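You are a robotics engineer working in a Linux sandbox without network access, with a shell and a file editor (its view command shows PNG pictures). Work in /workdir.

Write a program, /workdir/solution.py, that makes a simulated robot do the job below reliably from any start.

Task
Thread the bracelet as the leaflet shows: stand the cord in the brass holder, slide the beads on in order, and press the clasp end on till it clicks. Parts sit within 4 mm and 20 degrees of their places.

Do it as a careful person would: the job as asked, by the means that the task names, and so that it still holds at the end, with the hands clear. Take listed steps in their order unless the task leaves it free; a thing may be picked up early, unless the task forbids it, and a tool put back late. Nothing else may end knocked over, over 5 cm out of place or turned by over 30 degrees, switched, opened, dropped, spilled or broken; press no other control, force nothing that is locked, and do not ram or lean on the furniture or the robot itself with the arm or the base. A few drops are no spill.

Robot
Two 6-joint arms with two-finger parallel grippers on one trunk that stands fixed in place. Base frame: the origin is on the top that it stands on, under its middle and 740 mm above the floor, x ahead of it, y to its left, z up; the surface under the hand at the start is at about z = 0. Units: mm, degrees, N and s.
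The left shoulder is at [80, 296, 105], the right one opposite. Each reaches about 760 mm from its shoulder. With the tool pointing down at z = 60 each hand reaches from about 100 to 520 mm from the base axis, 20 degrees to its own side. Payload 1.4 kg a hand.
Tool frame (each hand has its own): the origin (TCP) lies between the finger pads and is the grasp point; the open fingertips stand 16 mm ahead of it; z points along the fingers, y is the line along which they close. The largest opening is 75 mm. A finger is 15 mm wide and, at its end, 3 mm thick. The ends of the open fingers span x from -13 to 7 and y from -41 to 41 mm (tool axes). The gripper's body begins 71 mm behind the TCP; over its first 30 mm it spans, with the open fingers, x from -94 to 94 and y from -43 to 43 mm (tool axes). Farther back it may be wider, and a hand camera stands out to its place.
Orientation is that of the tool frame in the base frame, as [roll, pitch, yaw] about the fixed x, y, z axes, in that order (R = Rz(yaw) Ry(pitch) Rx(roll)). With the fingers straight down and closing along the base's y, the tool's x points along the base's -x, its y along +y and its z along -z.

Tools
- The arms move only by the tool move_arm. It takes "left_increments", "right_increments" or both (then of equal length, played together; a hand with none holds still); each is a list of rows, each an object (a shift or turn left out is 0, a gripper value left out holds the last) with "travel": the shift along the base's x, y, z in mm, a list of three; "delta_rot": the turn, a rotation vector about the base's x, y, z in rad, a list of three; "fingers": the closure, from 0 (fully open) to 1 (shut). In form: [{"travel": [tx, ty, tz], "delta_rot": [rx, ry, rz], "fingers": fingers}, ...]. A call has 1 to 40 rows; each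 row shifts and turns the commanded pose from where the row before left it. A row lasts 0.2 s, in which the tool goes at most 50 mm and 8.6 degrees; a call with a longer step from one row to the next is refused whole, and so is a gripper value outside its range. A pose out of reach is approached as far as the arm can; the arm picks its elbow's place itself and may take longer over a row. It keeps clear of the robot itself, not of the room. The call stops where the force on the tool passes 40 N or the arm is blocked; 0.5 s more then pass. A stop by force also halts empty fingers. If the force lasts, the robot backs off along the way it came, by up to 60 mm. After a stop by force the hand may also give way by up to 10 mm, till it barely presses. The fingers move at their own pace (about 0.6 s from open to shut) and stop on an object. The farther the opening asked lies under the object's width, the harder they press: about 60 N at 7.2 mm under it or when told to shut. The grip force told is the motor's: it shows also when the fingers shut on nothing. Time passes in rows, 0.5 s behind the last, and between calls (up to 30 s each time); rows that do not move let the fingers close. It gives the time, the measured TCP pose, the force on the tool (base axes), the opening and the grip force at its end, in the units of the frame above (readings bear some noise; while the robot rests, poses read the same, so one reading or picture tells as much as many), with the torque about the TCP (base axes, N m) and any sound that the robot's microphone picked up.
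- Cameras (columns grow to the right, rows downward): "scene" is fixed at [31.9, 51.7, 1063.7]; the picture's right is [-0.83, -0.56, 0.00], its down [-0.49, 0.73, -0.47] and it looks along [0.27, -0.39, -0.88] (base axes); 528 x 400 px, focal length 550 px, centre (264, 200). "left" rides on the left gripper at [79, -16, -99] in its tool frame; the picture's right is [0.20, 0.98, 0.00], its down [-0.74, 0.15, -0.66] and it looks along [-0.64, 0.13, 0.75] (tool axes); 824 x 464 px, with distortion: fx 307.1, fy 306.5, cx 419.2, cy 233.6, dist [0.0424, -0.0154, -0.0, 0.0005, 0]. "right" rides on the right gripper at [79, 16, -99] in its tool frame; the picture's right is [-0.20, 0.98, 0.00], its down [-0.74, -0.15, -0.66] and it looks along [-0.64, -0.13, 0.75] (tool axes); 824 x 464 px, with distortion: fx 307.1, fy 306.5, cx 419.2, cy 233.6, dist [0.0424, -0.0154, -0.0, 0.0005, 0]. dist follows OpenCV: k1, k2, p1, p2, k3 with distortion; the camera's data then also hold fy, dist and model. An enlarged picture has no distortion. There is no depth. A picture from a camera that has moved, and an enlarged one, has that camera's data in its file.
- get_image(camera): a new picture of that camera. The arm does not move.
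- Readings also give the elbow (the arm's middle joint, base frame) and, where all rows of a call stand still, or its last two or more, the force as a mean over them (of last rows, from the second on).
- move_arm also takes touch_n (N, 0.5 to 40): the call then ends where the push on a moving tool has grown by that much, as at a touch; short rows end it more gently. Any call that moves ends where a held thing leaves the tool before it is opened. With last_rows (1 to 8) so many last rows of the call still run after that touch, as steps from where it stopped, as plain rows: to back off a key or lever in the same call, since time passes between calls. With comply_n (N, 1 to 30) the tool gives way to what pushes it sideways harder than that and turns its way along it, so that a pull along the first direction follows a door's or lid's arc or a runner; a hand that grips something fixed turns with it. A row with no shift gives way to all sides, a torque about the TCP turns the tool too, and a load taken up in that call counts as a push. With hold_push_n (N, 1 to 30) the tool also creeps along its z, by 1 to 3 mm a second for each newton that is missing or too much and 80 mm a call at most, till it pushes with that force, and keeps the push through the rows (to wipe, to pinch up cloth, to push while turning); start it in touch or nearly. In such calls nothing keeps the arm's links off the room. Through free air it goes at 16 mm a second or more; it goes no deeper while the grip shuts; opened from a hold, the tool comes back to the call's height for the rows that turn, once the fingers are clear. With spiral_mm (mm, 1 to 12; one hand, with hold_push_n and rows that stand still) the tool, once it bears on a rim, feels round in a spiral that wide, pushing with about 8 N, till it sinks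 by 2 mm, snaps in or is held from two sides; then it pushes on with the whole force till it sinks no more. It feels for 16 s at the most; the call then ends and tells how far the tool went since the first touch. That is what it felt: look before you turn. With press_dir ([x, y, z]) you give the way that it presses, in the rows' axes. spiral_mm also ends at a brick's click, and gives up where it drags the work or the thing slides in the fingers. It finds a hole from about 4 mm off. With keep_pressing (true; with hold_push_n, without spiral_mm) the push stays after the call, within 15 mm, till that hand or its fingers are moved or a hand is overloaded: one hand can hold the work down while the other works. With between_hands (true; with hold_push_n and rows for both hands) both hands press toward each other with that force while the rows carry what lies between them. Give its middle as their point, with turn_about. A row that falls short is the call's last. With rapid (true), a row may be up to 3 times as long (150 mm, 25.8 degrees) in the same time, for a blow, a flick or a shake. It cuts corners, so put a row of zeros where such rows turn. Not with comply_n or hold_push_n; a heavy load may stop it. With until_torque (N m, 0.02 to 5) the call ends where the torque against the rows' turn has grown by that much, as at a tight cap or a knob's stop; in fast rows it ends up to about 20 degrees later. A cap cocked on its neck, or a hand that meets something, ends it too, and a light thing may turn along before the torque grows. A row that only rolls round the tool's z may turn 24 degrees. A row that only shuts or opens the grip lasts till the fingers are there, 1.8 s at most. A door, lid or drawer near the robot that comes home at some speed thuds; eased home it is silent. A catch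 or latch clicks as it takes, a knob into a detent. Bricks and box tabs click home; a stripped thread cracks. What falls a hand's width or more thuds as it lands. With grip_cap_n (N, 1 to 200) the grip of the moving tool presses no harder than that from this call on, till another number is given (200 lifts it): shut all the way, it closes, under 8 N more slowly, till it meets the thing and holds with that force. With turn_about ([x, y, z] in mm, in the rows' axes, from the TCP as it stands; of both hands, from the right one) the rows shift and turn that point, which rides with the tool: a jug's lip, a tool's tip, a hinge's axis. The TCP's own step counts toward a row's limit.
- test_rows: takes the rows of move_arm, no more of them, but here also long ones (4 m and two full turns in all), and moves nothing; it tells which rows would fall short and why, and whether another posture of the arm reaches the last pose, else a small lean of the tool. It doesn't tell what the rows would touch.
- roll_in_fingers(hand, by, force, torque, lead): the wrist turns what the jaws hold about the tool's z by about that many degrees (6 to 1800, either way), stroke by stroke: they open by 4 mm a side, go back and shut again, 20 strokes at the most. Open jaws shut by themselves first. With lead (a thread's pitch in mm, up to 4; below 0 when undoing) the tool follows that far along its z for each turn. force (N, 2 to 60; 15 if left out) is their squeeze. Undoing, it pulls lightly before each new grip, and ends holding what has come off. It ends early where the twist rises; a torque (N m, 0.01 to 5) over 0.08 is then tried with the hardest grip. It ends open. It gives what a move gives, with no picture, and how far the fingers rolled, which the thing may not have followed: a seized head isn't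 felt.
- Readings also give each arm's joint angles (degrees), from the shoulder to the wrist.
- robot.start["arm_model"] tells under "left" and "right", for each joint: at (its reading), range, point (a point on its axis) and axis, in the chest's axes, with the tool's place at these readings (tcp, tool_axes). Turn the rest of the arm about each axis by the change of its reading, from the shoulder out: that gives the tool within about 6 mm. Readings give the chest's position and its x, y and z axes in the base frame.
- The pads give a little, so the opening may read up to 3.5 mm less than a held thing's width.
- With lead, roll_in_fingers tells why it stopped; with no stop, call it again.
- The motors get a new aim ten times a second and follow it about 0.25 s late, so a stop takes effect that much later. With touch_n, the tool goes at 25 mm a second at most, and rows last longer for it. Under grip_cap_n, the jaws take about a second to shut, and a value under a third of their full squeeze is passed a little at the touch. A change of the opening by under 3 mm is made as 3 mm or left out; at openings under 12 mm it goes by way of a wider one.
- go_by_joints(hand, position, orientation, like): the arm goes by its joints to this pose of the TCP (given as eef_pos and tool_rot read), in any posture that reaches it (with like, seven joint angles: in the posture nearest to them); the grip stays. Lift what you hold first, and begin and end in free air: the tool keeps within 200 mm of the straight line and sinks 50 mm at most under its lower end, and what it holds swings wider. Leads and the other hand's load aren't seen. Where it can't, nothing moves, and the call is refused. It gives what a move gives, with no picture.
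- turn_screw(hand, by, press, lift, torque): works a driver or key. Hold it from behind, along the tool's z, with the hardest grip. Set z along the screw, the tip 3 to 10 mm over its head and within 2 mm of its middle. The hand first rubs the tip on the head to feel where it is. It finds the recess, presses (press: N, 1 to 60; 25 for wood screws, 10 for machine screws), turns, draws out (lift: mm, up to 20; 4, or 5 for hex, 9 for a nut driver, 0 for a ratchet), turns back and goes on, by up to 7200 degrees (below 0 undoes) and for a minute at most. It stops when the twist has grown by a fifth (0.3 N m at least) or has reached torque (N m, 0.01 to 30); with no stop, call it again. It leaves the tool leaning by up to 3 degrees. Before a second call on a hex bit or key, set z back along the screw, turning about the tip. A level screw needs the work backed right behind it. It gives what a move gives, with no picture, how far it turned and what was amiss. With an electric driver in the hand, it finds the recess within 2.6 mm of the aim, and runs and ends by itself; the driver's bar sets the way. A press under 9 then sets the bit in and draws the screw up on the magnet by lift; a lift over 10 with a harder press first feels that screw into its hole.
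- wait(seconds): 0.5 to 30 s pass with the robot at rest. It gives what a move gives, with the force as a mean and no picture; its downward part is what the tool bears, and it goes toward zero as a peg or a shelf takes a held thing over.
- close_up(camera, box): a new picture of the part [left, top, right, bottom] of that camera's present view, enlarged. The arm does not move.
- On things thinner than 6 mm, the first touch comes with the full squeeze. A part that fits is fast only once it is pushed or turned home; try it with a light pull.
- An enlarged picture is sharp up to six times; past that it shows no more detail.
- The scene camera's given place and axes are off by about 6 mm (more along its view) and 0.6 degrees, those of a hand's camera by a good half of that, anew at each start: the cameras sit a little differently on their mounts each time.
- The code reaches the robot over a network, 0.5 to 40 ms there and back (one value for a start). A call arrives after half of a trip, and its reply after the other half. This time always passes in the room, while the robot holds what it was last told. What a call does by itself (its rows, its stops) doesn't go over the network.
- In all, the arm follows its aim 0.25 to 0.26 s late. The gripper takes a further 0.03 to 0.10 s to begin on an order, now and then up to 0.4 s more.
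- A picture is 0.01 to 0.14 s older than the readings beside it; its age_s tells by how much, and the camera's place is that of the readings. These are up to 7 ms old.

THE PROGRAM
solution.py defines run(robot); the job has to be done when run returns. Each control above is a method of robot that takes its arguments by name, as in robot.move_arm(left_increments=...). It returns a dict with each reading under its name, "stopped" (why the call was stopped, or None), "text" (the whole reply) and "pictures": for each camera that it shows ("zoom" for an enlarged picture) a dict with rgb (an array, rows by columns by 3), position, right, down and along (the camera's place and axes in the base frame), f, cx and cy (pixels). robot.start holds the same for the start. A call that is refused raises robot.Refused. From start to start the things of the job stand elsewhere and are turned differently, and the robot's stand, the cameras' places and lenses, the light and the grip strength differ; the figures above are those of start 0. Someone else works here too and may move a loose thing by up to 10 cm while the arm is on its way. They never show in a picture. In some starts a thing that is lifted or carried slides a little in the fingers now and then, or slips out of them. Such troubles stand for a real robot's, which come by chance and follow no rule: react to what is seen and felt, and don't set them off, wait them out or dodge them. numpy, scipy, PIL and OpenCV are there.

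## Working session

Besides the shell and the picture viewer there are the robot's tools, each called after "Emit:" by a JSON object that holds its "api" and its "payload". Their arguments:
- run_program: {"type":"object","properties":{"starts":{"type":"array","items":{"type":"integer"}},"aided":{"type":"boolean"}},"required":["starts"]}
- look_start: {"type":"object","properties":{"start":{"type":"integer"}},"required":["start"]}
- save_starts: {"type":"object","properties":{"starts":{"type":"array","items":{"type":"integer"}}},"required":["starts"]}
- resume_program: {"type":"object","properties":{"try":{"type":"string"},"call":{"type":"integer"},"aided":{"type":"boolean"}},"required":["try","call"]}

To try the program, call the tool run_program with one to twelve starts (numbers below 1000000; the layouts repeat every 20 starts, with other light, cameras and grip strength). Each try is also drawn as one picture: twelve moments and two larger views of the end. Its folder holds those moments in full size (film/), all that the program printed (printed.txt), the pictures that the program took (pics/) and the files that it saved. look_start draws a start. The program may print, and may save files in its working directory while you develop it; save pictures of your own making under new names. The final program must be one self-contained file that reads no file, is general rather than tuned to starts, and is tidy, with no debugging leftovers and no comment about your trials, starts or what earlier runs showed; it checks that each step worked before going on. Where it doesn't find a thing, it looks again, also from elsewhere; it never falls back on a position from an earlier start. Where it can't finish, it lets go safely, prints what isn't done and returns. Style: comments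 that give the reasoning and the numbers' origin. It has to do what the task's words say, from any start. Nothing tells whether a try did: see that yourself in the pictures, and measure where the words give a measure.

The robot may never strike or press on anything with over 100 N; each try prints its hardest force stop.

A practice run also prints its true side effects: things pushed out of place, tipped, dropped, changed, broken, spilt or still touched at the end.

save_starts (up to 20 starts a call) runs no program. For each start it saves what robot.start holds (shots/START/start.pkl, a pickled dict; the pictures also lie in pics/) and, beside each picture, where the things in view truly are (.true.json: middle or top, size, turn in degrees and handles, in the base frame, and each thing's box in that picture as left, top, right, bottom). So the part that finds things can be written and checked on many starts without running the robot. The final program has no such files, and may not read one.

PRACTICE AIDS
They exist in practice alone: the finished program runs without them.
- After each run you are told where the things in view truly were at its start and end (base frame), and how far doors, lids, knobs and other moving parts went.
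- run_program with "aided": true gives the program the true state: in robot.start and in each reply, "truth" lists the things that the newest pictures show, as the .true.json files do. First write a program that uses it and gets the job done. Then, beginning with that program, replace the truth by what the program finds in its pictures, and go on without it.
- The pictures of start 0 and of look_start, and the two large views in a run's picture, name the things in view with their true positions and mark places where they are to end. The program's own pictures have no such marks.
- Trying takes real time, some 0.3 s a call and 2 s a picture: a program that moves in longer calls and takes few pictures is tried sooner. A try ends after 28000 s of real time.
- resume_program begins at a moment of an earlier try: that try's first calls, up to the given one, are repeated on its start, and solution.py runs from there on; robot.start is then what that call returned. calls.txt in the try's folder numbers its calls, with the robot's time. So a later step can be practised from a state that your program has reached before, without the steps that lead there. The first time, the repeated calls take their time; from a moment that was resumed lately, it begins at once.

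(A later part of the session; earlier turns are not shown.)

Emit:
{"api": "run_program", "payload": {"starts": [78,80,81,82,83,84,85,86,87,88,89,90]}}

```text
start 78: the program ran to its end; ended at 709 s after 773 calls; force stops 0; side effects: none; picture: runs/034_start78/film.png
truly, at the start (base frame, mm): gold barrel bead middle [211.0, -39.0, 10.0], turned -103.0 degrees; crystal barrel middle [222.0, -126.0, 14.0], turned -70.0 degrees; red ceramic bead middle [219.0, -257.0, 11.0], turned -89.0 degrees; gold barrel bead middle [268.0, -120.0, 10.0], turned -82.0 degrees; brown bracelet cord middle [366.0, -81.0, 104.0], turned -91.0 degrees; silver clasp end middle [264.0, -254.0, 12.0], turned -86.0 degrees; oak spacer tube middle [425.0, 175.0, 60.0], turned -90.0 degrees; spring comb middle [367.0, 175.0, 60.0], turned -90.0 degrees; plain loom side middle [432.0, 380.0, 6.0], turned -90.0 degrees; warp roller middle [309.0, 175.0, 72.0], turned -90.0 degrees; bolted loom side middle [317.0, 380.0, 61.0], turned -90.0 degrees; oak parts rack middle [367.0, 175.0, 18.0], turned -90.0 degrees; ceramic bead tray middle [245.0, -299.0, 7.0], turned -86.0 degrees; red roller knob middle [367.0, 102.0, 10.0], turned -90.0 degrees; bracelet leaflet middle [624.0, -255.0, 133.0], turned -91.0 degrees; black ratchet disc middle [432.0, 102.0, 5.0], turned -90.0 degrees
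truly, at the end (base frame, mm): silver ribbed spacer middle [377.0, -200.0, 38.0], turned -70.0 degrees; teal ceramic bead middle [377.0, -201.0, 48.0], turned -98.0 degrees; gold barrel bead middle [377.0, -201.0, 60.0], turned -95.0 degrees; red ceramic bead middle [377.0, -200.0, 105.0], turned -89.0 degrees; crystal barrel middle [378.0, -200.0, 89.0], turned -92.0 degrees; red ceramic bead middle [377.0, -201.0, 72.0], turned -95.0 degrees; gold barrel bead middle [378.0, -200.0, 117.0], turned -87.0 degrees; teal ceramic bead middle [376.0, -200.0, 129.0], turned -101.0 degrees; silver ribbed spacer middle [377.0, -200.0, 140.0], turned -88.0 degrees; brown bracelet cord middle [377.0, -200.0, 112.0], turned -90.0 degrees; silver clasp end middle [377.0, -200.0, 207.0], turned -92.0 degrees; oak spacer tube middle [425.0, 175.0, 60.0], turned -90.0 degrees; spring comb middle [367.0, 175.0, 60.0], turned -90.0 degrees; plain loom side middle [432.0, 380.0, 6.0], turned -90.0 degrees; warp roller middle [309.0, 175.0, 72.0], turned -90.0 degrees; bolted loom side middle [317.0, 380.0, 61.0], turned -90.0 degrees
The bracelet is threaded and its clasp end has clicked.
calls 773 pics 96 t 709 cpu 69 tries -++++++++++ []

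start 80: the program ran to its end; ended at 657 s after 685 calls; force stops 0; side effects: none; picture: runs/034_start80/film.png
truly, at the start (base frame, mm): silver ribbed spacer middle [305.0, -212.0, 9.0], turned -95.0 degrees; teal ceramic bead middle [164.0, -486.0, 11.0], turned -133.0 degrees; gold barrel bead middle [260.0, -200.0, 10.0], turned -124.0 degrees; red ceramic bead middle [203.0, -510.0, 11.0], turned -104.0 degrees; crystal barrel middle [239.0, -285.0, 14.0], turned -91.0 degrees; red ceramic bead middle [211.0, -411.0, 11.0], turned -125.0 degrees; gold barrel bead middle [283.0, -297.0, 10.0], turned -103.0 degrees; teal ceramic bead middle [226.0, -473.0, 11.0], turned -141.0 degrees; silver ribbed spacer middle [249.0, -243.0, 9.0], turned -87.0 degrees; brown bracelet cord middle [440.0, -250.0, 104.0], turned -92.0 degrees; silver clasp end middle [250.0, -435.0, 12.0], turned -122.0 degrees; oak spacer tube middle [425.0, 385.0, 60.0], turned -90.0 degrees; spring comb middle [367.0, 385.0, 60.0], turned -90.0 degrees; warp roller middle [309.0, 385.0, 72.0], turned -90.0 degrees; oak parts rack middle [367.0, 385.0, 18.0], turned -90.0 degrees; blue ceramic bead middle [187.0, -448.0, 11.0], turned -129.0 degrees
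truly, at the end (base frame, mm): silver ribbed spacer middle [378.0, -400.0, 38.0], turned -91.0 degrees; teal ceramic bead middle [376.0, -401.0, 129.0], turned -106.0 degrees; gold barrel bead middle [377.0, -401.0, 60.0], turned -85.0 degrees; red ceramic bead middle [377.0, -401.0, 72.0], turned -83.0 degrees; crystal barrel middle [377.0, -399.0, 89.0], turned -74.0 degrees; red ceramic bead middle [377.0, -400.0, 105.0], turned -80.0 degrees; gold barrel bead middle [377.0, -400.0, 117.0], turned -90.0 degrees; teal ceramic bead middle [377.0, -400.0, 48.0], turned -85.0 degrees; silver ribbed spacer middle [377.0, -399.0, 140.0], turned -78.0 degrees; brown bracelet cord middle [377.0, -400.0, 112.0], turned -89.0 degrees; silver clasp end middle [377.0, -400.0, 207.0], turned -90.0 degrees; oak spacer tube middle [425.0, 385.0, 60.0], turned -90.0 degrees; spring comb middle [367.0, 385.0, 60.0], turned -90.0 degrees; warp roller middle [309.0, 385.0, 72.0], turned -90.0 degrees; oak parts rack middle [367.0, 385.0, 18.0], turned -90.0 degrees; plain loom side middle [432.0, 180.0, 6.0], turned -90.0 degrees
The bracelet is threaded and its clasp end has clicked.
calls 685 pics 94 t 657 cpu 75 tries ++++++++++ []

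start 81: the program ran to its end; ended at 894 s after 1109 calls; force stops 0; side effects: none; picture: runs/034_start81/film.png
truly, at the start (base frame, mm): crystal barrel middle [197.0, -69.0, 14.0], turned -91.0 degrees; red ceramic bead middle [168.0, -251.0, 11.0], turned -58.0 degrees; teal ceramic bead middle [231.0, -261.0, 11.0], turned -74.0 degrees; brown bracelet cord middle [453.0, -25.0, 104.0], turned -99.0 degrees; silver clasp end middle [206.0, -225.0, 12.0], turned -55.0 degrees; oak spacer tube middle [425.0, 175.0, 60.0], turned -90.0 degrees; spring comb middle [367.0, 175.0, 60.0], turned -90.0 degrees; plain loom side middle [432.0, 380.0, 6.0], turned -90.0 degrees; bolted loom side middle [317.0, 380.0, 61.0], turned -90.0 degrees; warp roller middle [309.0, 175.0, 72.0], turned -90.0 degrees; oak parts rack middle [367.0, 175.0, 18.0], turned -90.0 degrees; ceramic bead tray middle [212.0, -274.0, 7.0], turned -55.0 degrees; red roller knob middle [367.0, 102.0, 10.0], turned -90.0 degrees; black ratchet disc middle [432.0, 102.0, 5.0], turned -90.0 degrees; bracelet leaflet middle [625.0, -230.0, 133.0], turned -90.0 degrees; blue ceramic bead middle [193.0, -287.0, 11.0], turned -62.0 degrees
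truly, at the end (base frame, mm): silver ribbed spacer middle [378.0, -200.0, 140.0], turned -95.0 degrees; teal ceramic bead middle [376.0, -201.0, 48.0], turned -97.0 degrees; gold barrel bead middle [376.0, -200.0, 117.0], turned 92.0 degrees; red ceramic bead middle [377.0, -201.0, 72.0], turned -90.0 degrees; crystal barrel middle [376.0, -200.0, 89.0], turned -91.0 degrees; red ceramic bead middle [377.0, -200.0, 105.0], turned 98.0 degrees; gold barrel bead middle [377.0, -201.0, 60.0], turned -90.0 degrees; teal ceramic bead middle [377.0, -201.0, 129.0], turned 90.0 degrees; silver ribbed spacer middle [377.0, -200.0, 38.0], turned -112.0 degrees; brown bracelet cord middle [377.0, -200.0, 112.0], turned -91.0 degrees; silver clasp end middle [377.0, -200.0, 207.0], turned 91.0 degrees; oak spacer tube middle [425.0, 175.0, 60.0], turned -90.0 degrees; spring comb middle [367.0, 175.0, 60.0], turned -90.0 degrees; plain loom side middle [432.0, 380.0, 6.0], turned -90.0 degrees; bolted loom side middle [317.0, 380.0, 61.0], turned -90.0 degrees; warp roller middle [309.0, 175.0, 72.0], turned -90.0 degrees
The bracelet is threaded and its clasp end has clicked.
calls 1109 pics 115 t 894 cpu 85 tries ----++++++++++ []

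start 82: the program ran to its end; ended at 732 s after 686 calls; force stops 0; side effects: none; picture: runs/034_start82/film.png
truly, at the start (base frame, mm): teal ceramic bead middle [329.0, -470.0, 11.0], turned -94.0 degrees; red ceramic bead middle [375.0, -465.0, 11.0], turned -65.0 degrees; red ceramic bead middle [318.0, -383.0, 11.0], turned -86.0 degrees; teal ceramic bead middle [369.0, -421.0, 11.0], turned -102.0 degrees; brown bracelet cord middle [482.0, -96.0, 104.0], turned -95.0 degrees; silver clasp end middle [364.0, -378.0, 12.0], turned -83.0 degrees; oak spacer tube middle [425.0, 175.0, 60.0], turned -90.0 degrees; spring comb middle [367.0, 175.0, 60.0], turned -90.0 degrees; plain loom side middle [432.0, 380.0, 6.0], turned -90.0 degrees; bolted loom side middle [317.0, 380.0, 61.0], turned -90.0 degrees; warp roller middle [309.0, 175.0, 72.0], turned -90.0 degrees; oak parts rack middle [367.0, 175.0, 18.0], turned -90.0 degrees; ceramic bead tray middle [347.0, -424.0, 7.0], turned -83.0 degrees; blue ceramic bead middle [324.0, -427.0, 11.0], turned -90.0 degrees; red roller knob middle [367.0, 102.0, 10.0], turned -90.0 degrees; black ratchet disc middle [432.0, 102.0, 5.0], turned -90.0 degrees
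truly, at the end (base frame, mm): silver ribbed spacer middle [377.0, -199.0, 38.0], turned -94.0 degrees; teal ceramic bead middle [377.0, -201.0, 48.0], turned -83.0 degrees; gold barrel bead middle [377.0, -200.0, 60.0], turned -90.0 degrees; red ceramic bead middle [376.0, -200.0, 105.0], turned 85.0 degrees; crystal barrel middle [376.0, -200.0, 89.0], turned -83.0 degrees; red ceramic bead middle [377.0, -200.0, 72.0], turned -84.0 degrees; gold barrel bead middle [377.0, -201.0, 117.0], turned -89.0 degrees; teal ceramic bead middle [376.0, -200.0, 129.0], turned -88.0 degrees; silver ribbed spacer middle [376.0, -200.0, 140.0], turned -90.0 degrees; brown bracelet cord middle [377.0, -200.0, 112.0], turned -92.0 degrees; silver clasp end middle [377.0, -200.0, 207.0], turned -91.0 degrees; oak spacer tube middle [425.0, 175.0, 60.0], turned -90.0 degrees; spring comb middle [367.0, 175.0, 60.0], turned -90.0 degrees; plain loom side middle [432.0, 380.0, 6.0], turned -90.0 degrees; bolted loom side middle [317.0, 380.0, 61.0], turned -90.0 degrees; warp roller middle [309.0, 175.0, 72.0], turned -90.0 degrees
The bracelet is threaded and its clasp end has clicked.
calls 686 pics 94 t 732 cpu 68 tries ++++++++++ []

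start 83: the program ran to its end; ended at 705 s after 674 calls; force stops 0; side effects: none; picture: runs/034_start83/film.png
truly, at the start (base frame, mm): silver ribbed spacer middle [271.0, -5.0, 9.0], turned -90.0 degrees; teal ceramic bead middle [266.0, -435.0, 11.0], turned -120.0 degrees; gold barrel bead middle [226.0, 2.0, 10.0], turned -119.0 degrees; red ceramic bead middle [310.0, -450.0, 11.0], turned -91.0 degrees; crystal barrel middle [212.0, -85.0, 14.0], turned -86.0 degrees; red ceramic bead middle [295.0, -352.0, 11.0], turned -112.0 degrees; gold barrel bead middle [257.0, -92.0, 10.0], turned -98.0 degrees; teal ceramic bead middle [324.0, -408.0, 11.0], turned -128.0 degrees; silver ribbed spacer middle [219.0, -41.0, 9.0], turned -82.0 degrees; brown bracelet cord middle [378.0, -75.0, 104.0], turned -85.0 degrees; silver clasp end middle [338.0, -367.0, 12.0], turned -109.0 degrees; oak spacer tube middle [425.0, 175.0, 60.0], turned -90.0 degrees; spring comb middle [367.0, 175.0, 60.0], turned -90.0 degrees; plain loom side middle [432.0, 380.0, 6.0], turned -90.0 degrees; bolted loom side middle [317.0, 380.0, 61.0], turned -90.0 degrees; oak parts rack middle [367.0, 175.0, 18.0], turned -90.0 degrees
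truly, at the end (base frame, mm): silver ribbed spacer middle [377.0, -200.0, 38.0], turned -98.0 degrees; teal ceramic bead middle [377.0, -199.0, 48.0], turned -86.0 degrees; gold barrel bead middle [377.0, -199.0, 117.0], turned -99.0 degrees; red ceramic bead middle [377.0, -200.0, 105.0], turned -96.0 degrees; crystal barrel middle [376.0, -200.0, 89.0], turned -95.0 degrees; red ceramic bead middle [378.0, -200.0, 72.0], turned -89.0 degrees; gold barrel bead middle [377.0, -199.0, 60.0], turned -88.0 degrees; teal ceramic bead middle [377.0, -200.0, 129.0], turned -91.0 degrees; silver ribbed spacer middle [378.0, -200.0, 140.0], turned -88.0 degrees; brown bracelet cord middle [377.0, -200.0, 112.0], turned -90.0 degrees; silver clasp end middle [377.0, -200.0, 207.0], turned -88.0 degrees; oak spacer tube middle [425.0, 175.0, 60.0], turned -90.0 degrees; spring comb middle [367.0, 175.0, 60.0], turned -90.0 degrees; plain loom side middle [432.0, 380.0, 6.0], turned -90.0 degrees; bolted loom side middle [317.0, 380.0, 61.0], turned -90.0 degrees; warp roller middle [309.0, 175.0, 72.0], turned -90.0 degrees
The bracelet is threaded and its clasp end has clicked.
calls 674 pics 93 t 705 cpu 66 tries -++++++++-++ []

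start 84: the program ran to its end; ended at 723 s after 686 calls; force stops 0; side effects: none; picture: runs/034_start84/film.png
truly, at the start (base frame, mm): teal ceramic bead middle [196.0, -262.0, 11.0], turned -132.0 degrees; red ceramic bead middle [235.0, -285.0, 11.0], turned -103.0 degrees; crystal barrel middle [282.0, 24.0, 14.0], turned -85.0 degrees; red ceramic bead middle [241.0, -186.0, 11.0], turned -124.0 degrees; teal ceramic bead middle [258.0, -247.0, 11.0], turned -140.0 degrees; brown bracelet cord middle [462.0, 2.0, 104.0], turned -100.0 degrees; silver clasp end middle [281.0, -210.0, 12.0], turned -121.0 degrees; oak spacer tube middle [425.0, 275.0, 60.0], turned -90.0 degrees; spring comb middle [367.0, 275.0, 60.0], turned -90.0 degrees; warp roller middle [309.0, 275.0, 72.0], turned -90.0 degrees; oak parts rack middle [367.0, 275.0, 18.0], turned -90.0 degrees; red roller knob middle [367.0, 202.0, 10.0], turned -90.0 degrees; black ratchet disc middle [432.0, 202.0, 5.0], turned -90.0 degrees; brass thumb nut middle [305.0, 202.0, 6.0], turned -90.0 degrees; ceramic bead tray middle [238.0, -236.0, 7.0], turned -121.0 degrees; blue ceramic bead middle [218.0, -224.0, 11.0], turned -128.0 degrees
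truly, at the end (base frame, mm): silver ribbed spacer middle [378.0, -100.0, 38.0], turned -89.0 degrees; teal ceramic bead middle [377.0, -100.0, 129.0], turned -91.0 degrees; gold barrel bead middle [377.0, -101.0, 117.0], turned -100.0 degrees; red ceramic bead middle [377.0, -99.0, 72.0], turned -74.0 degrees; crystal barrel middle [377.0, -99.0, 89.0], turned -88.0 degrees; red ceramic bead middle [377.0, -101.0, 105.0], turned -89.0 degrees; gold barrel bead middle [377.0, -101.0, 60.0], turned -86.0 degrees; teal ceramic bead middle [377.0, -100.0, 48.0], turned -89.0 degrees; silver ribbed spacer middle [377.0, -99.0, 140.0], turned -89.0 degrees; brown bracelet cord middle [377.0, -100.0, 112.0], turned -90.0 degrees; silver clasp end middle [377.0, -100.0, 207.0], turned -90.0 degrees; oak spacer tube middle [425.0, 275.0, 60.0], turned -90.0 degrees; spring comb middle [367.0, 275.0, 60.0], turned -90.0 degrees; warp roller middle [309.0, 275.0, 72.0], turned -90.0 degrees; oak parts rack middle [367.0, 275.0, 18.0], turned -90.0 degrees; red roller knob middle [367.0, 202.0, 10.0], turned -90.0 degrees
The bracelet is threaded and its clasp end has clicked.
calls 686 pics 96 t 723 cpu 79 tries ++++++++--++ []

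start 85: the program ran to its end; ended at 619 s after 484 calls; force stops 0; side effects: none; picture: runs/034_start85/film.png
truly, at the start (base frame, mm): silver ribbed spacer middle [270.0, -9.0, 9.0], turned -96.0 degrees; teal ceramic bead middle [218.0, -345.0, 11.0], turned -69.0 degrees; gold barrel bead middle [225.0, 2.0, 10.0], turned -125.0 degrees; red ceramic bead middle [257.0, -321.0, 11.0], turned -40.0 degrees; crystal barrel middle [203.0, -83.0, 14.0], turned -92.0 degrees; red ceramic bead middle [172.0, -270.0, 11.0], turned -61.0 degrees; gold barrel bead middle [248.0, -95.0, 10.0], turned -104.0 degrees; teal ceramic bead middle [234.0, -283.0, 11.0], turned -77.0 degrees; silver ribbed spacer middle [214.0, -40.0, 9.0], turned -88.0 degrees; brown bracelet cord middle [473.0, -137.0, 104.0], turned -107.0 degrees; silver clasp end middle [211.0, -246.0, 12.0], turned -58.0 degrees; oak spacer tube middle [425.0, 175.0, 60.0], turned -90.0 degrees; spring comb middle [367.0, 175.0, 60.0], turned -90.0 degrees; plain loom side middle [432.0, 380.0, 6.0], turned -90.0 degrees; bolted loom side middle [317.0, 380.0, 61.0], turned -90.0 degrees; warp roller middle [309.0, 175.0, 72.0], turned -90.0 degrees
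truly, at the end (base frame, mm): silver ribbed spacer middle [270.0, -10.0, 9.0], turned -95.0 degrees; teal ceramic bead middle [377.0, -201.0, 48.0], turned -93.0 degrees; gold barrel bead middle [225.0, 1.0, 10.0], turned -124.0 degrees; red ceramic bead middle [377.0, -201.0, 72.0], turned -91.0 degrees; crystal barrel middle [376.0, -200.0, 89.0], turned -98.0 degrees; red ceramic bead middle [172.0, -271.0, 11.0], turned -61.0 degrees; teal ceramic bead middle [234.0, -284.0, 11.0], turned -77.0 degrees; brown bracelet cord middle [377.0, -200.0, 112.0], turned -89.0 degrees; silver clasp end middle [211.0, -246.0, 12.0], turned -58.0 degrees; oak spacer tube middle [425.0, 175.0, 60.0], turned -90.0 degrees; spring comb middle [367.0, 175.0, 60.0], turned -90.0 degrees; plain loom side middle [432.0, 380.0, 6.0], turned -90.0 degrees; bolted loom side middle [317.0, 380.0, 61.0], turned -90.0 degrees; warp roller middle [309.0, 175.0, 72.0], turned -90.0 degrees; oak parts rack middle [367.0, 175.0, 18.0], turned -90.0 degrees; blue ceramic bead middle [195.0, -308.0, 11.0], turned -65.0 degrees
Stopped: no loose red bead was found. Not done: put on the red; put on the gold; put on the teal; put on the spacer; put on the clasp; press the clasp end home
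calls 484 pics 74 t 619 cpu 185 tries +++++ []

start 86: the program ran to its end; ended at 198 s after 240 calls; force stops 0; side effects: none; picture: runs/034_start86/film.png
truly, at the start (base frame, mm): silver ribbed spacer middle [157.0, 38.0, 9.0], turned -68.0 degrees; teal ceramic bead middle [260.0, -295.0, 11.0], turned -107.0 degrees; gold barrel bead middle [112.0, 28.0, 10.0], turned -97.0 degrees; red ceramic bead middle [306.0, -299.0, 11.0], turned -78.0 degrees; crystal barrel middle [132.0, -58.0, 14.0], turned -64.0 degrees; red ceramic bead middle [269.0, -207.0, 11.0], turned -99.0 degrees; gold barrel bead middle [176.0, -48.0, 10.0], turned -76.0 degrees; teal ceramic bead middle [310.0, -256.0, 11.0], turned -115.0 degrees; silver ribbed spacer middle [122.0, -15.0, 9.0], turned -60.0 degrees; brown bracelet cord middle [301.0, 87.0, 104.0], turned -80.0 degrees; silver clasp end middle [315.0, -212.0, 12.0], turned -96.0 degrees; oak spacer tube middle [325.0, 275.0, 60.0], turned -90.0 degrees; spring comb middle [267.0, 275.0, 60.0], turned -90.0 degrees; black ratchet disc middle [332.0, 202.0, 5.0], turned -90.0 degrees; ceramic bead tray middle [288.0, -253.0, 7.0], turned -96.0 degrees; oak parts rack middle [267.0, 275.0, 18.0], turned -90.0 degrees
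truly, at the end (base frame, mm): silver ribbed spacer middle [157.0, 38.0, 9.0], turned -68.0 degrees; teal ceramic bead middle [260.0, -295.0, 11.0], turned -107.0 degrees; gold barrel bead middle [112.0, 28.0, 10.0], turned -97.0 degrees; red ceramic bead middle [306.0, -299.0, 11.0], turned -78.0 degrees; crystal barrel middle [132.0, -58.0, 14.0], turned -64.0 degrees; red ceramic bead middle [269.0, -207.0, 11.0], turned -99.0 degrees; gold barrel bead middle [176.0, -48.0, 10.0], turned -76.0 degrees; teal ceramic bead middle [310.0, -256.0, 11.0], turned -115.0 degrees; silver ribbed spacer middle [122.0, -15.0, 9.0], turned -60.0 degrees; brown bracelet cord middle [277.0, -100.0, 112.0], turned -91.0 degrees; silver clasp end middle [315.0, -212.0, 12.0], turned -96.0 degrees; oak spacer tube middle [325.0, 275.0, 60.0], turned -90.0 degrees; spring comb middle [267.0, 275.0, 60.0], turned -90.0 degrees; black ratchet disc middle [332.0, 202.0, 5.0], turned -90.0 degrees; oak parts rack middle [267.0, 275.0, 18.0], turned -90.0 degrees; red roller knob middle [267.0, 202.0, 10.0], turned -90.0 degrees
Stopped: the spacer bead could not be gripped. Not done: put on the spacer; put on the teal; put on the gold; put on the red; put on the crystal; put on the red; put on the gold; put on the teal; put on the spacer; put on the clasp; press the clasp end home
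calls 240 pics 41 t 198 cpu 49 tries  []

start 87: the program ran to its end; ended at 676 s after 636 calls; force stops 0; side effects: none; picture: runs/034_start87/film.png
truly, at the start (base frame, mm): silver ribbed spacer middle [289.0, -12.0, 9.0], turned -71.0 degrees; teal ceramic bead middle [236.0, -360.0, 11.0], turned -136.0 degrees; gold barrel bead middle [244.0, -21.0, 10.0], turned -100.0 degrees; red ceramic bead middle [274.0, -387.0, 11.0], turned -107.0 degrees; crystal barrel middle [260.0, -107.0, 14.0], turned -67.0 degrees; red ceramic bead middle [287.0, -288.0, 11.0], turned -128.0 degrees; gold barrel bead middle [305.0, -99.0, 10.0], turned -79.0 degrees; teal ceramic bead middle [299.0, -351.0, 11.0], turned -144.0 degrees; silver ribbed spacer middle [252.0, -64.0, 9.0], turned -63.0 degrees; brown bracelet cord middle [406.0, -61.0, 104.0], turned -91.0 degrees; silver clasp end middle [325.0, -315.0, 12.0], turned -125.0 degrees; oak spacer tube middle [425.0, 175.0, 60.0], turned -90.0 degrees; spring comb middle [367.0, 175.0, 60.0], turned -90.0 degrees; plain loom side middle [432.0, 380.0, 6.0], turned -90.0 degrees; bolted loom side middle [317.0, 380.0, 61.0], turned -90.0 degrees; warp roller middle [309.0, 175.0, 72.0], turned -90.0 degrees
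truly, at the end (base frame, mm): silver ribbed spacer middle [377.0, -200.0, 140.0], turned -89.0 degrees; teal ceramic bead middle [377.0, -199.0, 48.0], turned -100.0 degrees; gold barrel bead middle [378.0, -199.0, 60.0], turned -91.0 degrees; red ceramic bead middle [378.0, -199.0, 72.0], turned -91.0 degrees; crystal barrel middle [378.0, -199.0, 89.0], turned -91.0 degrees; red ceramic bead middle [378.0, -200.0, 105.0], turned -91.0 degrees; gold barrel bead middle [378.0, -200.0, 117.0], turned -89.0 degrees; teal ceramic bead middle [377.0, -200.0, 129.0], turned -92.0 degrees; silver ribbed spacer middle [377.0, -199.0, 38.0], turned -85.0 degrees; brown bracelet cord middle [377.0, -200.0, 112.0], turned -90.0 degrees; silver clasp end middle [377.0, -200.0, 207.0], turned -90.0 degrees; oak spacer tube middle [425.0, 175.0, 60.0], turned -90.0 degrees; spring comb middle [367.0, 175.0, 60.0], turned -90.0 degrees; plain loom side middle [432.0, 380.0, 6.0], turned -90.0 degrees; bolted loom side middle [317.0, 380.0, 61.0], turned -90.0 degrees; warp roller middle [309.0, 175.0, 72.0], turned -90.0 degrees
The bracelet is threaded and its clasp end has clicked.
calls 636 pics 89 t 676 cpu 66 tries ++++++++++ []

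start 88: the program ran to its end; ended at 728 s after 679 calls; force stops 0; side effects: none; picture: runs/034_start88/film.png
truly, at the start (base frame, mm): teal ceramic bead middle [237.0, -391.0, 11.0], turned -123.0 degrees; red ceramic bead middle [280.0, -408.0, 11.0], turned -94.0 degrees; crystal barrel middle [269.0, -61.0, 14.0], turned -79.0 degrees; red ceramic bead middle [270.0, -310.0, 11.0], turned -115.0 degrees; gold barrel bead middle [315.0, -63.0, 10.0], turned -91.0 degrees; teal ceramic bead middle [297.0, -368.0, 11.0], turned -131.0 degrees; brown bracelet cord middle [472.0, -121.0, 104.0], turned -76.0 degrees; silver clasp end middle [313.0, -327.0, 12.0], turned -112.0 degrees; plain loom side middle [432.0, 380.0, 6.0], turned -90.0 degrees; oak spacer tube middle [425.0, 175.0, 60.0], turned -90.0 degrees; spring comb middle [367.0, 175.0, 60.0], turned -90.0 degrees; bolted loom side middle [317.0, 380.0, 61.0], turned -90.0 degrees; oak parts rack middle [367.0, 175.0, 18.0], turned -90.0 degrees; ceramic bead tray middle [275.0, -359.0, 7.0], turned -112.0 degrees; blue ceramic bead middle [254.0, -350.0, 11.0], turned -119.0 degrees; red roller knob middle [367.0, 102.0, 10.0], turned -90.0 degrees
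truly, at the end (base frame, mm): silver ribbed spacer middle [377.0, -200.0, 38.0], turned -85.0 degrees; teal ceramic bead middle [377.0, -199.0, 48.0], turned -75.0 degrees; gold barrel bead middle [376.0, -199.0, 117.0], turned 88.0 degrees; red ceramic bead middle [377.0, -199.0, 105.0], turned -89.0 degrees; crystal barrel middle [376.0, -200.0, 89.0], turned -88.0 degrees; red ceramic bead middle [377.0, -200.0, 72.0], turned -89.0 degrees; gold barrel bead middle [377.0, -200.0, 60.0], turned -90.0 degrees; teal ceramic bead middle [376.0, -200.0, 129.0], turned -89.0 degrees; silver ribbed spacer middle [377.0, -200.0, 140.0], turned -88.0 degrees; brown bracelet cord middle [377.0, -200.0, 112.0], turned -89.0 degrees; silver clasp end middle [377.0, -200.0, 207.0], turned -91.0 degrees; plain loom side middle [432.0, 380.0, 6.0], turned -90.0 degrees; oak spacer tube middle [425.0, 175.0, 60.0], turned -90.0 degrees; spring comb middle [367.0, 175.0, 60.0], turned -90.0 degrees; bolted loom side middle [317.0, 380.0, 61.0], turned -90.0 degrees; warp roller middle [309.0, 175.0, 72.0], turned -90.0 degrees
The bracelet is threaded and its clasp end has clicked.
calls 679 pics 91 t 728 cpu 65 tries ++++++++-++ []

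start 89: the program ran to its end; ended at 808 s after 773 calls; force stops 0; side effects: none; picture: runs/034_start89/film.png
truly, at the start (base frame, mm): silver ribbed spacer middle [217.0, 91.0, 9.0], turned -74.0 degrees; teal ceramic bead middle [192.0, -325.0, 11.0], turned -128.0 degrees; gold barrel bead middle [172.0, 85.0, 10.0], turned -103.0 degrees; red ceramic bead middle [233.0, -346.0, 11.0], turned -99.0 degrees; crystal barrel middle [183.0, -2.0, 14.0], turned -70.0 degrees; red ceramic bead middle [233.0, -247.0, 11.0], turned -120.0 degrees; gold barrel bead middle [228.0, 4.0, 10.0], turned -82.0 degrees; teal ceramic bead middle [253.0, -307.0, 11.0], turned -136.0 degrees; silver ribbed spacer middle [177.0, 42.0, 9.0], turned -66.0 degrees; brown bracelet cord middle [375.0, -128.0, 104.0], turned -66.0 degrees; silver clasp end middle [274.0, -268.0, 12.0], turned -117.0 degrees; oak spacer tube middle [325.0, 275.0, 60.0], turned -90.0 degrees; spring comb middle [267.0, 275.0, 60.0], turned -90.0 degrees; black ratchet disc middle [332.0, 202.0, 5.0], turned -90.0 degrees; oak parts rack middle [267.0, 275.0, 18.0], turned -90.0 degrees; warp roller middle [209.0, 275.0, 72.0], turned -90.0 degrees
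truly, at the end (base frame, mm): silver ribbed spacer middle [276.0, -101.0, 140.0], turned -89.0 degrees; teal ceramic bead middle [277.0, -100.0, 48.0], turned -102.0 degrees; gold barrel bead middle [277.0, -100.0, 60.0], turned -119.0 degrees; red ceramic bead middle [278.0, -101.0, 72.0], turned -67.0 degrees; crystal barrel middle [276.0, -100.0, 89.0], turned -89.0 degrees; red ceramic bead middle [278.0, -100.0, 105.0], turned -88.0 degrees; gold barrel bead middle [277.0, -100.0, 117.0], turned -90.0 degrees; teal ceramic bead middle [276.0, -101.0, 129.0], turned -94.0 degrees; silver ribbed spacer middle [277.0, -100.0, 38.0], turned -105.0 degrees; brown bracelet cord middle [277.0, -100.0, 112.0], turned -90.0 degrees; silver clasp end middle [277.0, -100.0, 207.0], turned -89.0 degrees; oak spacer tube middle [325.0, 275.0, 60.0], turned -90.0 degrees; spring comb middle [267.0, 275.0, 60.0], turned -90.0 degrees; black ratchet disc middle [332.0, 202.0, 5.0], turned -90.0 degrees; oak parts rack middle [267.0, 275.0, 18.0], turned -90.0 degrees; warp roller middle [209.0, 275.0, 72.0], turned -90.0 degrees
The bracelet is threaded and its clasp end has clicked.
calls 773 pics 102 t 808 cpu 74 tries -+-+++++++--++ []

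start 90: the program ran to its end; ended at 974 s after 1028 calls; force stops 0; side effects: none; picture: runs/034_start90/film.png
truly, at the start (base frame, mm): silver ribbed spacer middle [213.0, -114.0, 9.0], turned -50.0 degrees; teal ceramic bead middle [261.0, -443.0, 11.0], turned -109.0 degrees; gold barrel bead middle [174.0, -138.0, 10.0], turned -79.0 degrees; red ceramic bead middle [307.0, -449.0, 11.0], turned -80.0 degrees; crystal barrel middle [219.0, -213.0, 14.0], turned -46.0 degrees; red ceramic bead middle [274.0, -356.0, 11.0], turned -101.0 degrees; gold barrel bead middle [259.0, -190.0, 10.0], turned -58.0 degrees; teal ceramic bead middle [313.0, -406.0, 11.0], turned -117.0 degrees; silver ribbed spacer middle [196.0, -176.0, 9.0], turned -42.0 degrees; brown bracelet cord middle [450.0, -113.0, 104.0], turned -72.0 degrees; silver clasp end middle [319.0, -362.0, 12.0], turned -98.0 degrees; oak spacer tube middle [425.0, 175.0, 60.0], turned -90.0 degrees; spring comb middle [367.0, 175.0, 60.0], turned -90.0 degrees; plain loom side middle [432.0, 380.0, 6.0], turned -90.0 degrees; bolted loom side middle [317.0, 380.0, 61.0], turned -90.0 degrees; oak parts rack middle [367.0, 175.0, 18.0], turned -90.0 degrees
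truly, at the end (base frame, mm): silver ribbed spacer middle [377.0, -199.0, 140.0], turned -91.0 degrees; teal ceramic bead middle [377.0, -200.0, 48.0], turned -90.0 degrees; gold barrel bead middle [377.0, -200.0, 60.0], turned -90.0 degrees; red ceramic bead middle [378.0, -200.0, 72.0], turned -93.0 degrees; crystal barrel middle [377.0, -199.0, 89.0], turned -79.0 degrees; red ceramic bead middle [376.0, -200.0, 105.0], turned -91.0 degrees; gold barrel bead middle [376.0, -200.0, 117.0], turned -89.0 degrees; teal ceramic bead middle [376.0, -200.0, 129.0], turned -86.0 degrees; silver ribbed spacer middle [378.0, -200.0, 38.0], turned -91.0 degrees; brown bracelet cord middle [377.0, -200.0, 112.0], turned -91.0 degrees; silver clasp end middle [377.0, -200.0, 207.0], turned -89.0 degrees; oak spacer tube middle [425.0, 175.0, 60.0], turned -90.0 degrees; spring comb middle [367.0, 175.0, 60.0], turned -90.0 degrees; plain loom side middle [432.0, 380.0, 6.0], turned -90.0 degrees; bolted loom side middle [317.0, 380.0, 61.0], turned -90.0 degrees; warp roller middle [309.0, 175.0, 72.0], turned -90.0 degrees
The bracelet is threaded and its clasp end has clicked.
calls 1028 pics 124 t 974 cpu 90 tries +-+++++++-++ []
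```

```bash
cd /workdir; grep -n -A75 "thread(spacer)" runs/034_start86/trace.txt | grep -v '~frame' | cut -c1-190
```

```text
90:thread(spacer)
91-  pick(spacer)
92-    find(spacer)
93-    = <[142.3  53.3   5.1] y113 t0.0>
94-      ? short: row 4, 5 (row 4: the arm would meet the robot's body; short by 12.0 mm and 1.0 de
95-    travel(<[138.7  51.9  69.5] y-157 t28.0>,(<[138.1  48.9  18.5] y-157 t28.0>)) = False
96-      ? short: row 10, 11 (row 10: the arm would meet the robot's body; short by 33.0 mm and 15.
97-    travel(<[136.2  50.8  69.1] y-157 t37.0>,(<[135.6  47.9  18.1] y-157 t37.0>)) = False
98-      ? short: row 5 (row 5: the arm would meet the robot's body; short by 41.0 mm and 0.0 degre
99-    travel(<[139.2  51.   69.5] y-142 t28.0>,(<[138.6  48.1  18.5] y-142 t28.0>)) = False
100-      ? short: row 9, 10 (row 9: the arm would meet the robot's body; short by 6.0 mm and 2.0 de
101-    travel(<[137.1  49.3  69.1] y-142 t37.0>,(<[136.5  46.4  18.1] y-142 t37.0>)) = False
102-      .91 t110.9 n9 [ -58.   152.8 -150.2] -> [140.8, 55.2, 74.0] F [-0.5, 0.2, 0.1] w 36.0  
103-    travel(<[138.5  52.8  69.5] y-172 t28.0>,(<[137.8  49.9  18.5] y-172 t28.0>)) = True
104-    .92 t111.8 n1 [0. 0. 0.] -> [140.5, 53.9, 72.0] F [0.44, 1.71, 0.37] w 25.0  
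106-    level_on(v17,TRAY,<[132.1   2.    0. ] y-73 t0.0>,45) = <[132.9  -1.    0. ] y-73 t0.0>
107-    see_again(spacer,<[143.5  50.3   5.1] y112 t0.0>,25) = <[144.   47.7   7.7] y115 t0.0>
108-    ? short: row 2 (row 2: the arm would meet the robot's body; short by 20.0 mm and 0.0 degre
109-      ? short: row 2, 3 (row 2: the arm would meet the robot's body; short by 4.0 mm and 7.0 deg
110-    travel(<[140.6  46.   72.1] y-155 t28.0>,(<[139.9  43.1  21.1] y-155 t28.0>)) = False
111-      ? short: row 2, 3 (row 2: the arm would meet the robot's body; short by 6.0 mm and 10.0 de
112-    travel(<[138.1  44.9  71.7] y-155 t37.0>,(<[137.5  42.   20.7] y-155 t37.0>)) = False
113-      ? short: row 2, 3, 4, 5 (row 2: the arm would meet the robot's body; short by 3.0 mm and 8
114-      ? short: row 1, 2, 3, 4, 5, 6, 7, 8, 9, 10, 11 (row 1: the arm would meet the robot's body
115-      ? short: row 1, 2, 3, 4, 5, 6, 7, 8, 9, 10, 11 (row 1: the arm would meet the robot's body
116-      ? short: row 1, 2, 3, 4, 5, 6, 7, 8, 9, 10, 11, 12 (row 1: the arm would meet the robot's 
117-      ? short: row 2, 3, 4, 5 (row 2: the arm would meet the robot's body; short by 3.0 mm and 8
118-      ? short: row 1, 2, 3, 4, 5, 6, 7, 8, 9, 10, 11 (row 1: the arm would meet the robot's body
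119-      ? short: row 1, 2, 3, 4, 5, 6, 7, 8, 9, 10, 11 (row 1: the arm would meet the robot's body
120-      ? short: row 1, 2, 3, 4, 5, 6, 7, 8, 9, 10, 11, 12 (row 1: the arm would meet the robot's 
121-      ? short: row 1, 2, 3, 4, 5, 6, 7, 8, 9, 10, 11 (row 1: the arm would meet the robot's body
122-      ? short: row 1, 2, 3, 4, 5, 6, 7, 8, 9, 10, 11 (row 1: the arm would meet the robot's body
123-      ? short: row 1, 2, 3, 4, 5, 6, 7, 8, 9, 10, 11, 12 (row 1: the arm would meet the robot's 
124-    travel(<[141.1  45.2  72.1] y-140 t28.0>,(<[140.4  42.3  21.1] y-140 t28.0>)) = False
125-      ? short: row 2, 3, 4 (row 2: the arm would meet the robot's body; short by 5.0 mm and 13.0
126-      ? short: row 1, 2, 3, 4, 5, 6, 7, 8, 9, 10, 11, 12 (row 1: the arm would meet the robot's 
127-      ? short: row 1, 2, 3, 4, 5, 6, 7, 8, 9, 10, 11, 12 (row 1: the arm would meet the robot's 
128-      ? short: row 1, 2, 3, 4, 5, 6, 7, 8, 9, 10, 11, 12 (row 1: the arm would meet the robot's 
129-      ? short: row 2, 3, 4 (row 2: the arm would meet the robot's body; short by 5.0 mm and 13.0
130-      ? short: row 1, 2, 3, 4, 5, 6, 7, 8, 9, 10, 11, 12 (row 1: the arm would meet the robot's 
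131-      ? short: row 1, 2, 3, 4, 5, 6, 7, 8, 9, 10, 11, 12 (row 1: the arm would meet the robot's 
132-      ? short: row 1, 2, 3, 4, 5, 6, 7, 8, 9, 10, 11, 12 (row 1: the arm would meet the robot's 
133-      ? short: row 1, 2, 3, 4, 5, 6, 7, 8, 9, 10, 11, 12 (row 1: the arm would meet the robot's 
134-      ? short: row 1, 2, 3, 4, 5, 6, 7, 8, 9, 10, 11, 12 (row 1: the arm would meet the robot's 
135-      ? short: row 1, 2, 3, 4, 5, 6, 7, 8, 9, 10, 11, 12, 13 (row 1: the arm would meet the robo
136-    travel(<[139.   43.4  71.7] y-140 t37.0>,(<[138.4  40.5  20.7] y-140 t37.0>)) = False
137-      ? short: row 2 (row 2: the arm would meet the robot's body; short by 20.0 mm and 0.0 degre
138-    travel(<[140.3  47.   72.1] y-170 t28.0>,(<[139.6  44.1  21.1] y-170 t28.0>)) = False
139-      ? short: row 2 (row 2: the arm would meet the robot's body; short by 41.0 mm and 0.0 degre
140-    travel(<[137.6  46.5  71.7] y-170 t37.0>,(<[136.9  43.6  20.7] y-170 t37.0>)) = False
141-      ? short: row 2, 3, 4, 5, 6, 7, 8, 9, 10, 11 (row 2: the arm would meet the robot's body; s
142-      .124 t119.0 n21 [ 5.3 -9.8  4.8] -> [145.0, 44.4, 78.2] F [-0.5, -0.6, 0.2] w 25.0  
143-    travel(<[145.7  44.2  72.1] y-65 t28.0>,(<[144.9  41.3  21.1] y-65 t28.0>)) = True
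144-    .125 t120.3 n1 [0. 0. 0.] -> [144.7, 44.7, 77.9] F [0.13, 0.68, 0.71] w 21.1  
145-    level_on(v19,TRAY,<[132.9  -1.    0. ] y-73 t0.0>,45) = None
146-    see_again(spacer,<[144.   47.7   7.7] y115 t0.0>,25) = <[151.3  58.6  10.7] y117 t0.0>
147-      ? short: row 9 (row 9: the arm would meet the robot's body; short by 24.0 mm and 0.0 degre
148-    travel(<[147.9  56.9  75.1] y-153 t28.0>,(<[147.2  54.   24.1] y-153 t28.0>)) = False
149-      ? short: row 8, 9 (row 8: the arm would meet the robot's body; short by 7.0 mm and 11.0 de
150-    travel(<[145.5  55.7  74.7] y-153 t37.0>,(<[144.8  52.7  23.7] y-153 t37.0>)) = False
151-      ? short: row 8 (row 8: the arm would meet the robot's body; short by 8.0 mm and 0.0 degree
152-    travel(<[148.5  56.1  75.1] y-138 t28.0>,(<[147.8  53.1  24.1] y-138 t28.0>)) = False
153-      ? short: row 8 (row 8: the arm would meet the robot's body; short by 41.0 mm and 0.0 degre
154-    travel(<[146.5  54.2  74.7] y-138 t37.0>,(<[145.7  51.3  23.7] y-138 t37.0>)) = False
155-      .133 t126.5 n19 [ 2.9 13.   1.8] -> [147.5, 56.3, 79.2] F [0.2, -0.9, -1.0] w 21.1  
156-    travel(<[147.6  57.8  75.1] y-168 t28.0>,(<[146.9  54.9  24.1] y-168 t28.0>)) = True
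157-    .134 t127.7 n1 [0. 0. 0.] -> [147.5, 56.3, 79.4] F [0.38, -0.17, 0.14] w 25.0  
159-    level_on(v21,TRAY,<[132.9  -1.    0. ] y-73 t0.0>,45) = <[134.2  -2.3   0. ] y-73 t0.0>
160-    see_again(spacer,<[152.2  57.5  10.7] y117 t0.0>,25) = <[144.8  46.8   7.5] y116 t0.0>
161-      ? short: row 2, 3 (row 2: the arm would meet the robot's body; short by 4.0 mm and 4.0 deg
162-    travel(<[141.4  45.2  72. ] y-154 t28.0>,(<[140.7  42.3  21. ] y-154 t28.0>)) = False
163-      ? short: row 2, 3, 4 (row 2: the arm would meet the robot's body; short by 6.0 mm and 6.0 
164-      ? short: row 11, 12 (row 11: the arm would meet the robot's body; short by 22.0 mm and 10.
165-    travel(<[138.9  44.   71.6] y-154 t37.0>,(<[138.3  41.1  20.6] y-154 t37.0>)) = False
```

```bash
cd /workdir; grep -nE "scan\(|find\(|found|see_again|pick\(|survey|level_on\(v[0-9]+,TRAY|camera_error" runs/034_start85/trace.txt | cut -c1-170 | head -90
```

```text
1:survey()
9:  camera_error((v1,v3,v5)) = [-0.3 -0.7  0.8]
10:scan([241.7 -75.9  -0. ])
15:  level_on(v6,TRAY,<[241.7 -75.9  -0. ] y-108 t0.0>,45) = <[245.8 -62.8  -0. ] y-108 t0.0>
16:scan([ 199.2 -308.6    0. ])
21:  level_on(v7,TRAY,<[ 199.2 -308.6    0. ] y-60 t0.0>,45) = <[ 214.3 -294.     0. ] y-61 t0.0>
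90:  pick(spacer)
91:    find(spacer)
97:    level_on(v17,TRAY,<[245.8 -62.8  -0. ] y-108 t0.0>,45) = <[242.1 -57.6   0. ] y-107 t0.0>
98:    see_again(spacer,<[220.6 -49.4   6.5] y87 t0.0>,25) = <[221.9 -51.3   7.5] y90 t0.0>
101:    see_again(spacer,<[221.9 -51.3   7.5] y90 t0.0>,8) = <[220.6 -51.5   8.2] y90 t0.0>
103:    see_again(spacer,<[220.6 -51.5   8.2] y90 t0.0>,5) = <[220.6 -51.4   8.2] y90 t0.0>
155:  pick(teal)
156:    find(teal)
190:    level_on(v24,TRAY,<[ 214.3 -294.     0. ] y-61 t0.0>,45) = <[ 216.9 -289.2    0. ] y-61 t0.0>
191:    see_again(teal,<[ 217.4 -338.6   11.2] y107 t0.0>,25) = <[ 217.6 -339.3   11.6] y108 t0.0>
194:    see_again(teal,<[ 217.6 -339.3   11.6] y108 t0.0>,8) = <[ 216.9 -339.2   11.1] y108 t0.0>
196:    see_again(teal,<[ 216.9 -339.2   11.1] y108 t0.0>,5) = <[ 217.4 -339.1   11.4] y108 t0.0>
248:  pick(gold)
249:    find(gold)
255:    level_on(v31,TRAY,<[242.1 -57.6   0. ] y-107 t0.0>,45) = <[243.4 -56.6   0. ] y-107 t0.0>
256:    see_again(gold,<[ 252.6 -104.6    9.6] y74 t0.0>,25) = <[ 253.1 -105.3    9.2] y74 t0.0>
259:    see_again(gold,<[ 253.1 -105.3    9.2] y74 t0.0>,8) = <[ 253.  -105.3    9.4] y74 t0.0>
261:    see_again(gold,<[ 253.  -105.3    9.4] y74 t0.0>,5) = <[ 252.6 -104.7    9.3] y74 t0.0>
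313:  pick(red)
314:    find(red)
320:    level_on(v38,TRAY,<[ 216.9 -289.2    0. ] y-61 t0.0>,45) = <[ 217.1 -291.5    0. ] y-60 t0.0>
321:    see_again(red,<[ 258.7 -318.3   10.8] y137 t0.0>,25) = <[ 257.  -318.6   11.8] y137 t0.0>
324:    see_again(red,<[ 257.  -318.6   11.8] y137 t0.0>,8) = <[ 257.8 -317.8   11.4] y136 t0.0>
326:    see_again(red,<[ 257.8 -317.8   11.4] y136 t0.0>,5) = <[ 256.3 -318.1   12. ] y137 t0.0>
378:  pick(crystal)
379:    find(crystal)
385:    level_on(v45,TRAY,<[243.4 -56.6   0. ] y-107 t0.0>,45) = <[243.5 -60.    0. ] y-107 t0.0>
386:    see_again(crystal,<[208.8 -94.3  13.8] y89 t0.0>,25) = <[208.8 -94.9  14.3] y86 t0.0>
389:    see_again(crystal,<[208.8 -94.9  14.3] y86 t0.0>,8) = <[208.4 -94.8  14.3] y86 t0.0>
391:    see_again(crystal,<[208.4 -94.8  14.3] y86 t0.0>,5) = <[209.8 -95.1  14. ] y87 t0.0>
444:  pick(red)
445:    find(red)
446:      scan([243.5 -60.    0. ])
451:        level_on(v52,TRAY,<[243.5 -60.    0. ] y-107 t0.0>,45) = <[244.5 -63.3   0. ] y-107 t0.0>
452:        found 52 copper 1.59 <[266.4 -68.3   8.2] y56 t0.0>
453:      scan([ 217.1 -291.5    0. ])
458:        level_on(v53,TRAY,<[ 217.1 -291.5    0. ] y-60 t0.0>,45) = <[ 215.  -297.8   -0. ] y-61 t0.0>
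459:      survey()
467:      scan([255.5 -76.7   0. ])
472:        level_on(v57,TRAY,<[255.5 -76.7   0. ] y-107 t0.0>,45) = <[246.4 -63.1   0. ] y-107 t0.0>
473:        found 57 gold 2.24 <[238.  -12.5   7.5] y54 t0.0>
474:        found 57 copper 2.02 <[269.2 -68.2   7.7] y77 t0.0>
475:        found 57 gold 2.24 <[238.  -12.5   7.6] y54 t0.0>
476:        found 57 copper 2.01 <[269.3 -68.1   7.4] y76 t0.0>
477:        found 57 spacer 2.31 <[282.2 -26.3   6.7] y79 t0.0>
478:        found 57 spacer 2.31 <[282.2 -26.3   6.7] y78 t0.0>
479:      scan([ 212.1 -309.4    0. ])
484:        level_on(v58,TRAY,<[ 212.1 -309.4    0. ] y-60 t0.0>,45) = <[ 216.5 -295.4   -0. ] y-61 t0.0>
485:        found 58 blue 2.02 <[ 196.1 -306.    10.1] y112 t0.0>
486:        found 58 clasp 2.06 <[ 216.  -244.9    9.5] y118 t0.0>
487:        found 58 teal 2.20 <[ 236.3 -283.9   10.6] y99 t0.0>
488:      scan([323.2  74.2  -0. ])
492:      scan([316.6 -65.7  -0. ])
497:        level_on(v60,TRAY,<[246.4 -63.1   0. ] y-107 t0.0>,45) = <[244.6 -54.2  -0. ] y-108 t0.0>
498:        found 60 copper 2.01 <[267.1 -60.9   7.9] y76 t0.0>
499:        found 60 gold 2.22 <[236.1  -5.    9. ] y54 t0.0>
500:        found 60 copper 2.02 <[267.1 -60.9   7.9] y77 t0.0>
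501:        found 60 spacer 2.28 <[280.4 -18.6   7.2] y80 t0.0>
502:        found 60 spacer 1.45 <[282.8 -14.1   3.6] y64 t0.0>
503:      scan([ 310.  -205.5    0. ])
507:        level_on(v61,TRAY,<[ 216.5 -295.4   -0. ] y-61 t0.0>,45) = None
508:      scan([ 303.4 -345.4    0. ])
512:        level_on(v62,TRAY,<[ 216.5 -295.4   -0. ] y-61 t0.0>,45) = None
513:      scan([ 296.8 -485.2    0. ])
517:      scan([453.   68.1  -0. ])
521:      scan([446.4 -71.8  -0. ])
525:      scan([ 439.8 -211.6   -0. ])
529:      scan([ 433.2 -351.5    0. ])
533:      scan([ 426.6 -491.3    0. ])
537:      scan([193.3  80.3  -0. ])
541:        found 69 gold 2.20 <[241.5 -16.8   9.9] y53 t0.0>
542:        found 69 gold 2.23 <[241.4 -16.9  10. ] y53 t0.0>
543:      scan([186.7 -59.5   0. ])
548:        level_on(v70,TRAY,<[244.6 -54.2  -0. ] y-108 t0.0>,45) = <[246.8 -67.2   0. ] y-107 t0.0>
549:        found 70 gold 2.18 <[239.5 -16.3   7.3] y52 t0.0>
550:        found 70 copper 1.62 <[270.  -73.9   7.7] y82 t0.0>
551:        found 70 copper 2.06 <[270.2 -72.5   8. ] y76 t0.0>
552:        found 70 gold 2.18 <[239.3 -16.5   7.5] y52 t0.0>
553:        found 70 clasp 1.56 <[277.9 -35.   10. ] y73 t0.0>
554:      scan([ 180.1 -199.4    0. ])
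558:        level_on(v71,TRAY,<[ 216.5 -295.4   -0. ] y-61 t0.0>,45) = None
559:        found 71 clasp 2.01 <[ 210.  -258.4   10.6] y117 t0.0>
560:      scan([ 173.5 -339.2    0. ])
565:        level_on(v72,TRAY,<[ 216.5 -295.4   -0. ] y-61 t0.0>,45) = <[ 217.8 -294.9    0. ] y-61 t0.0>
```

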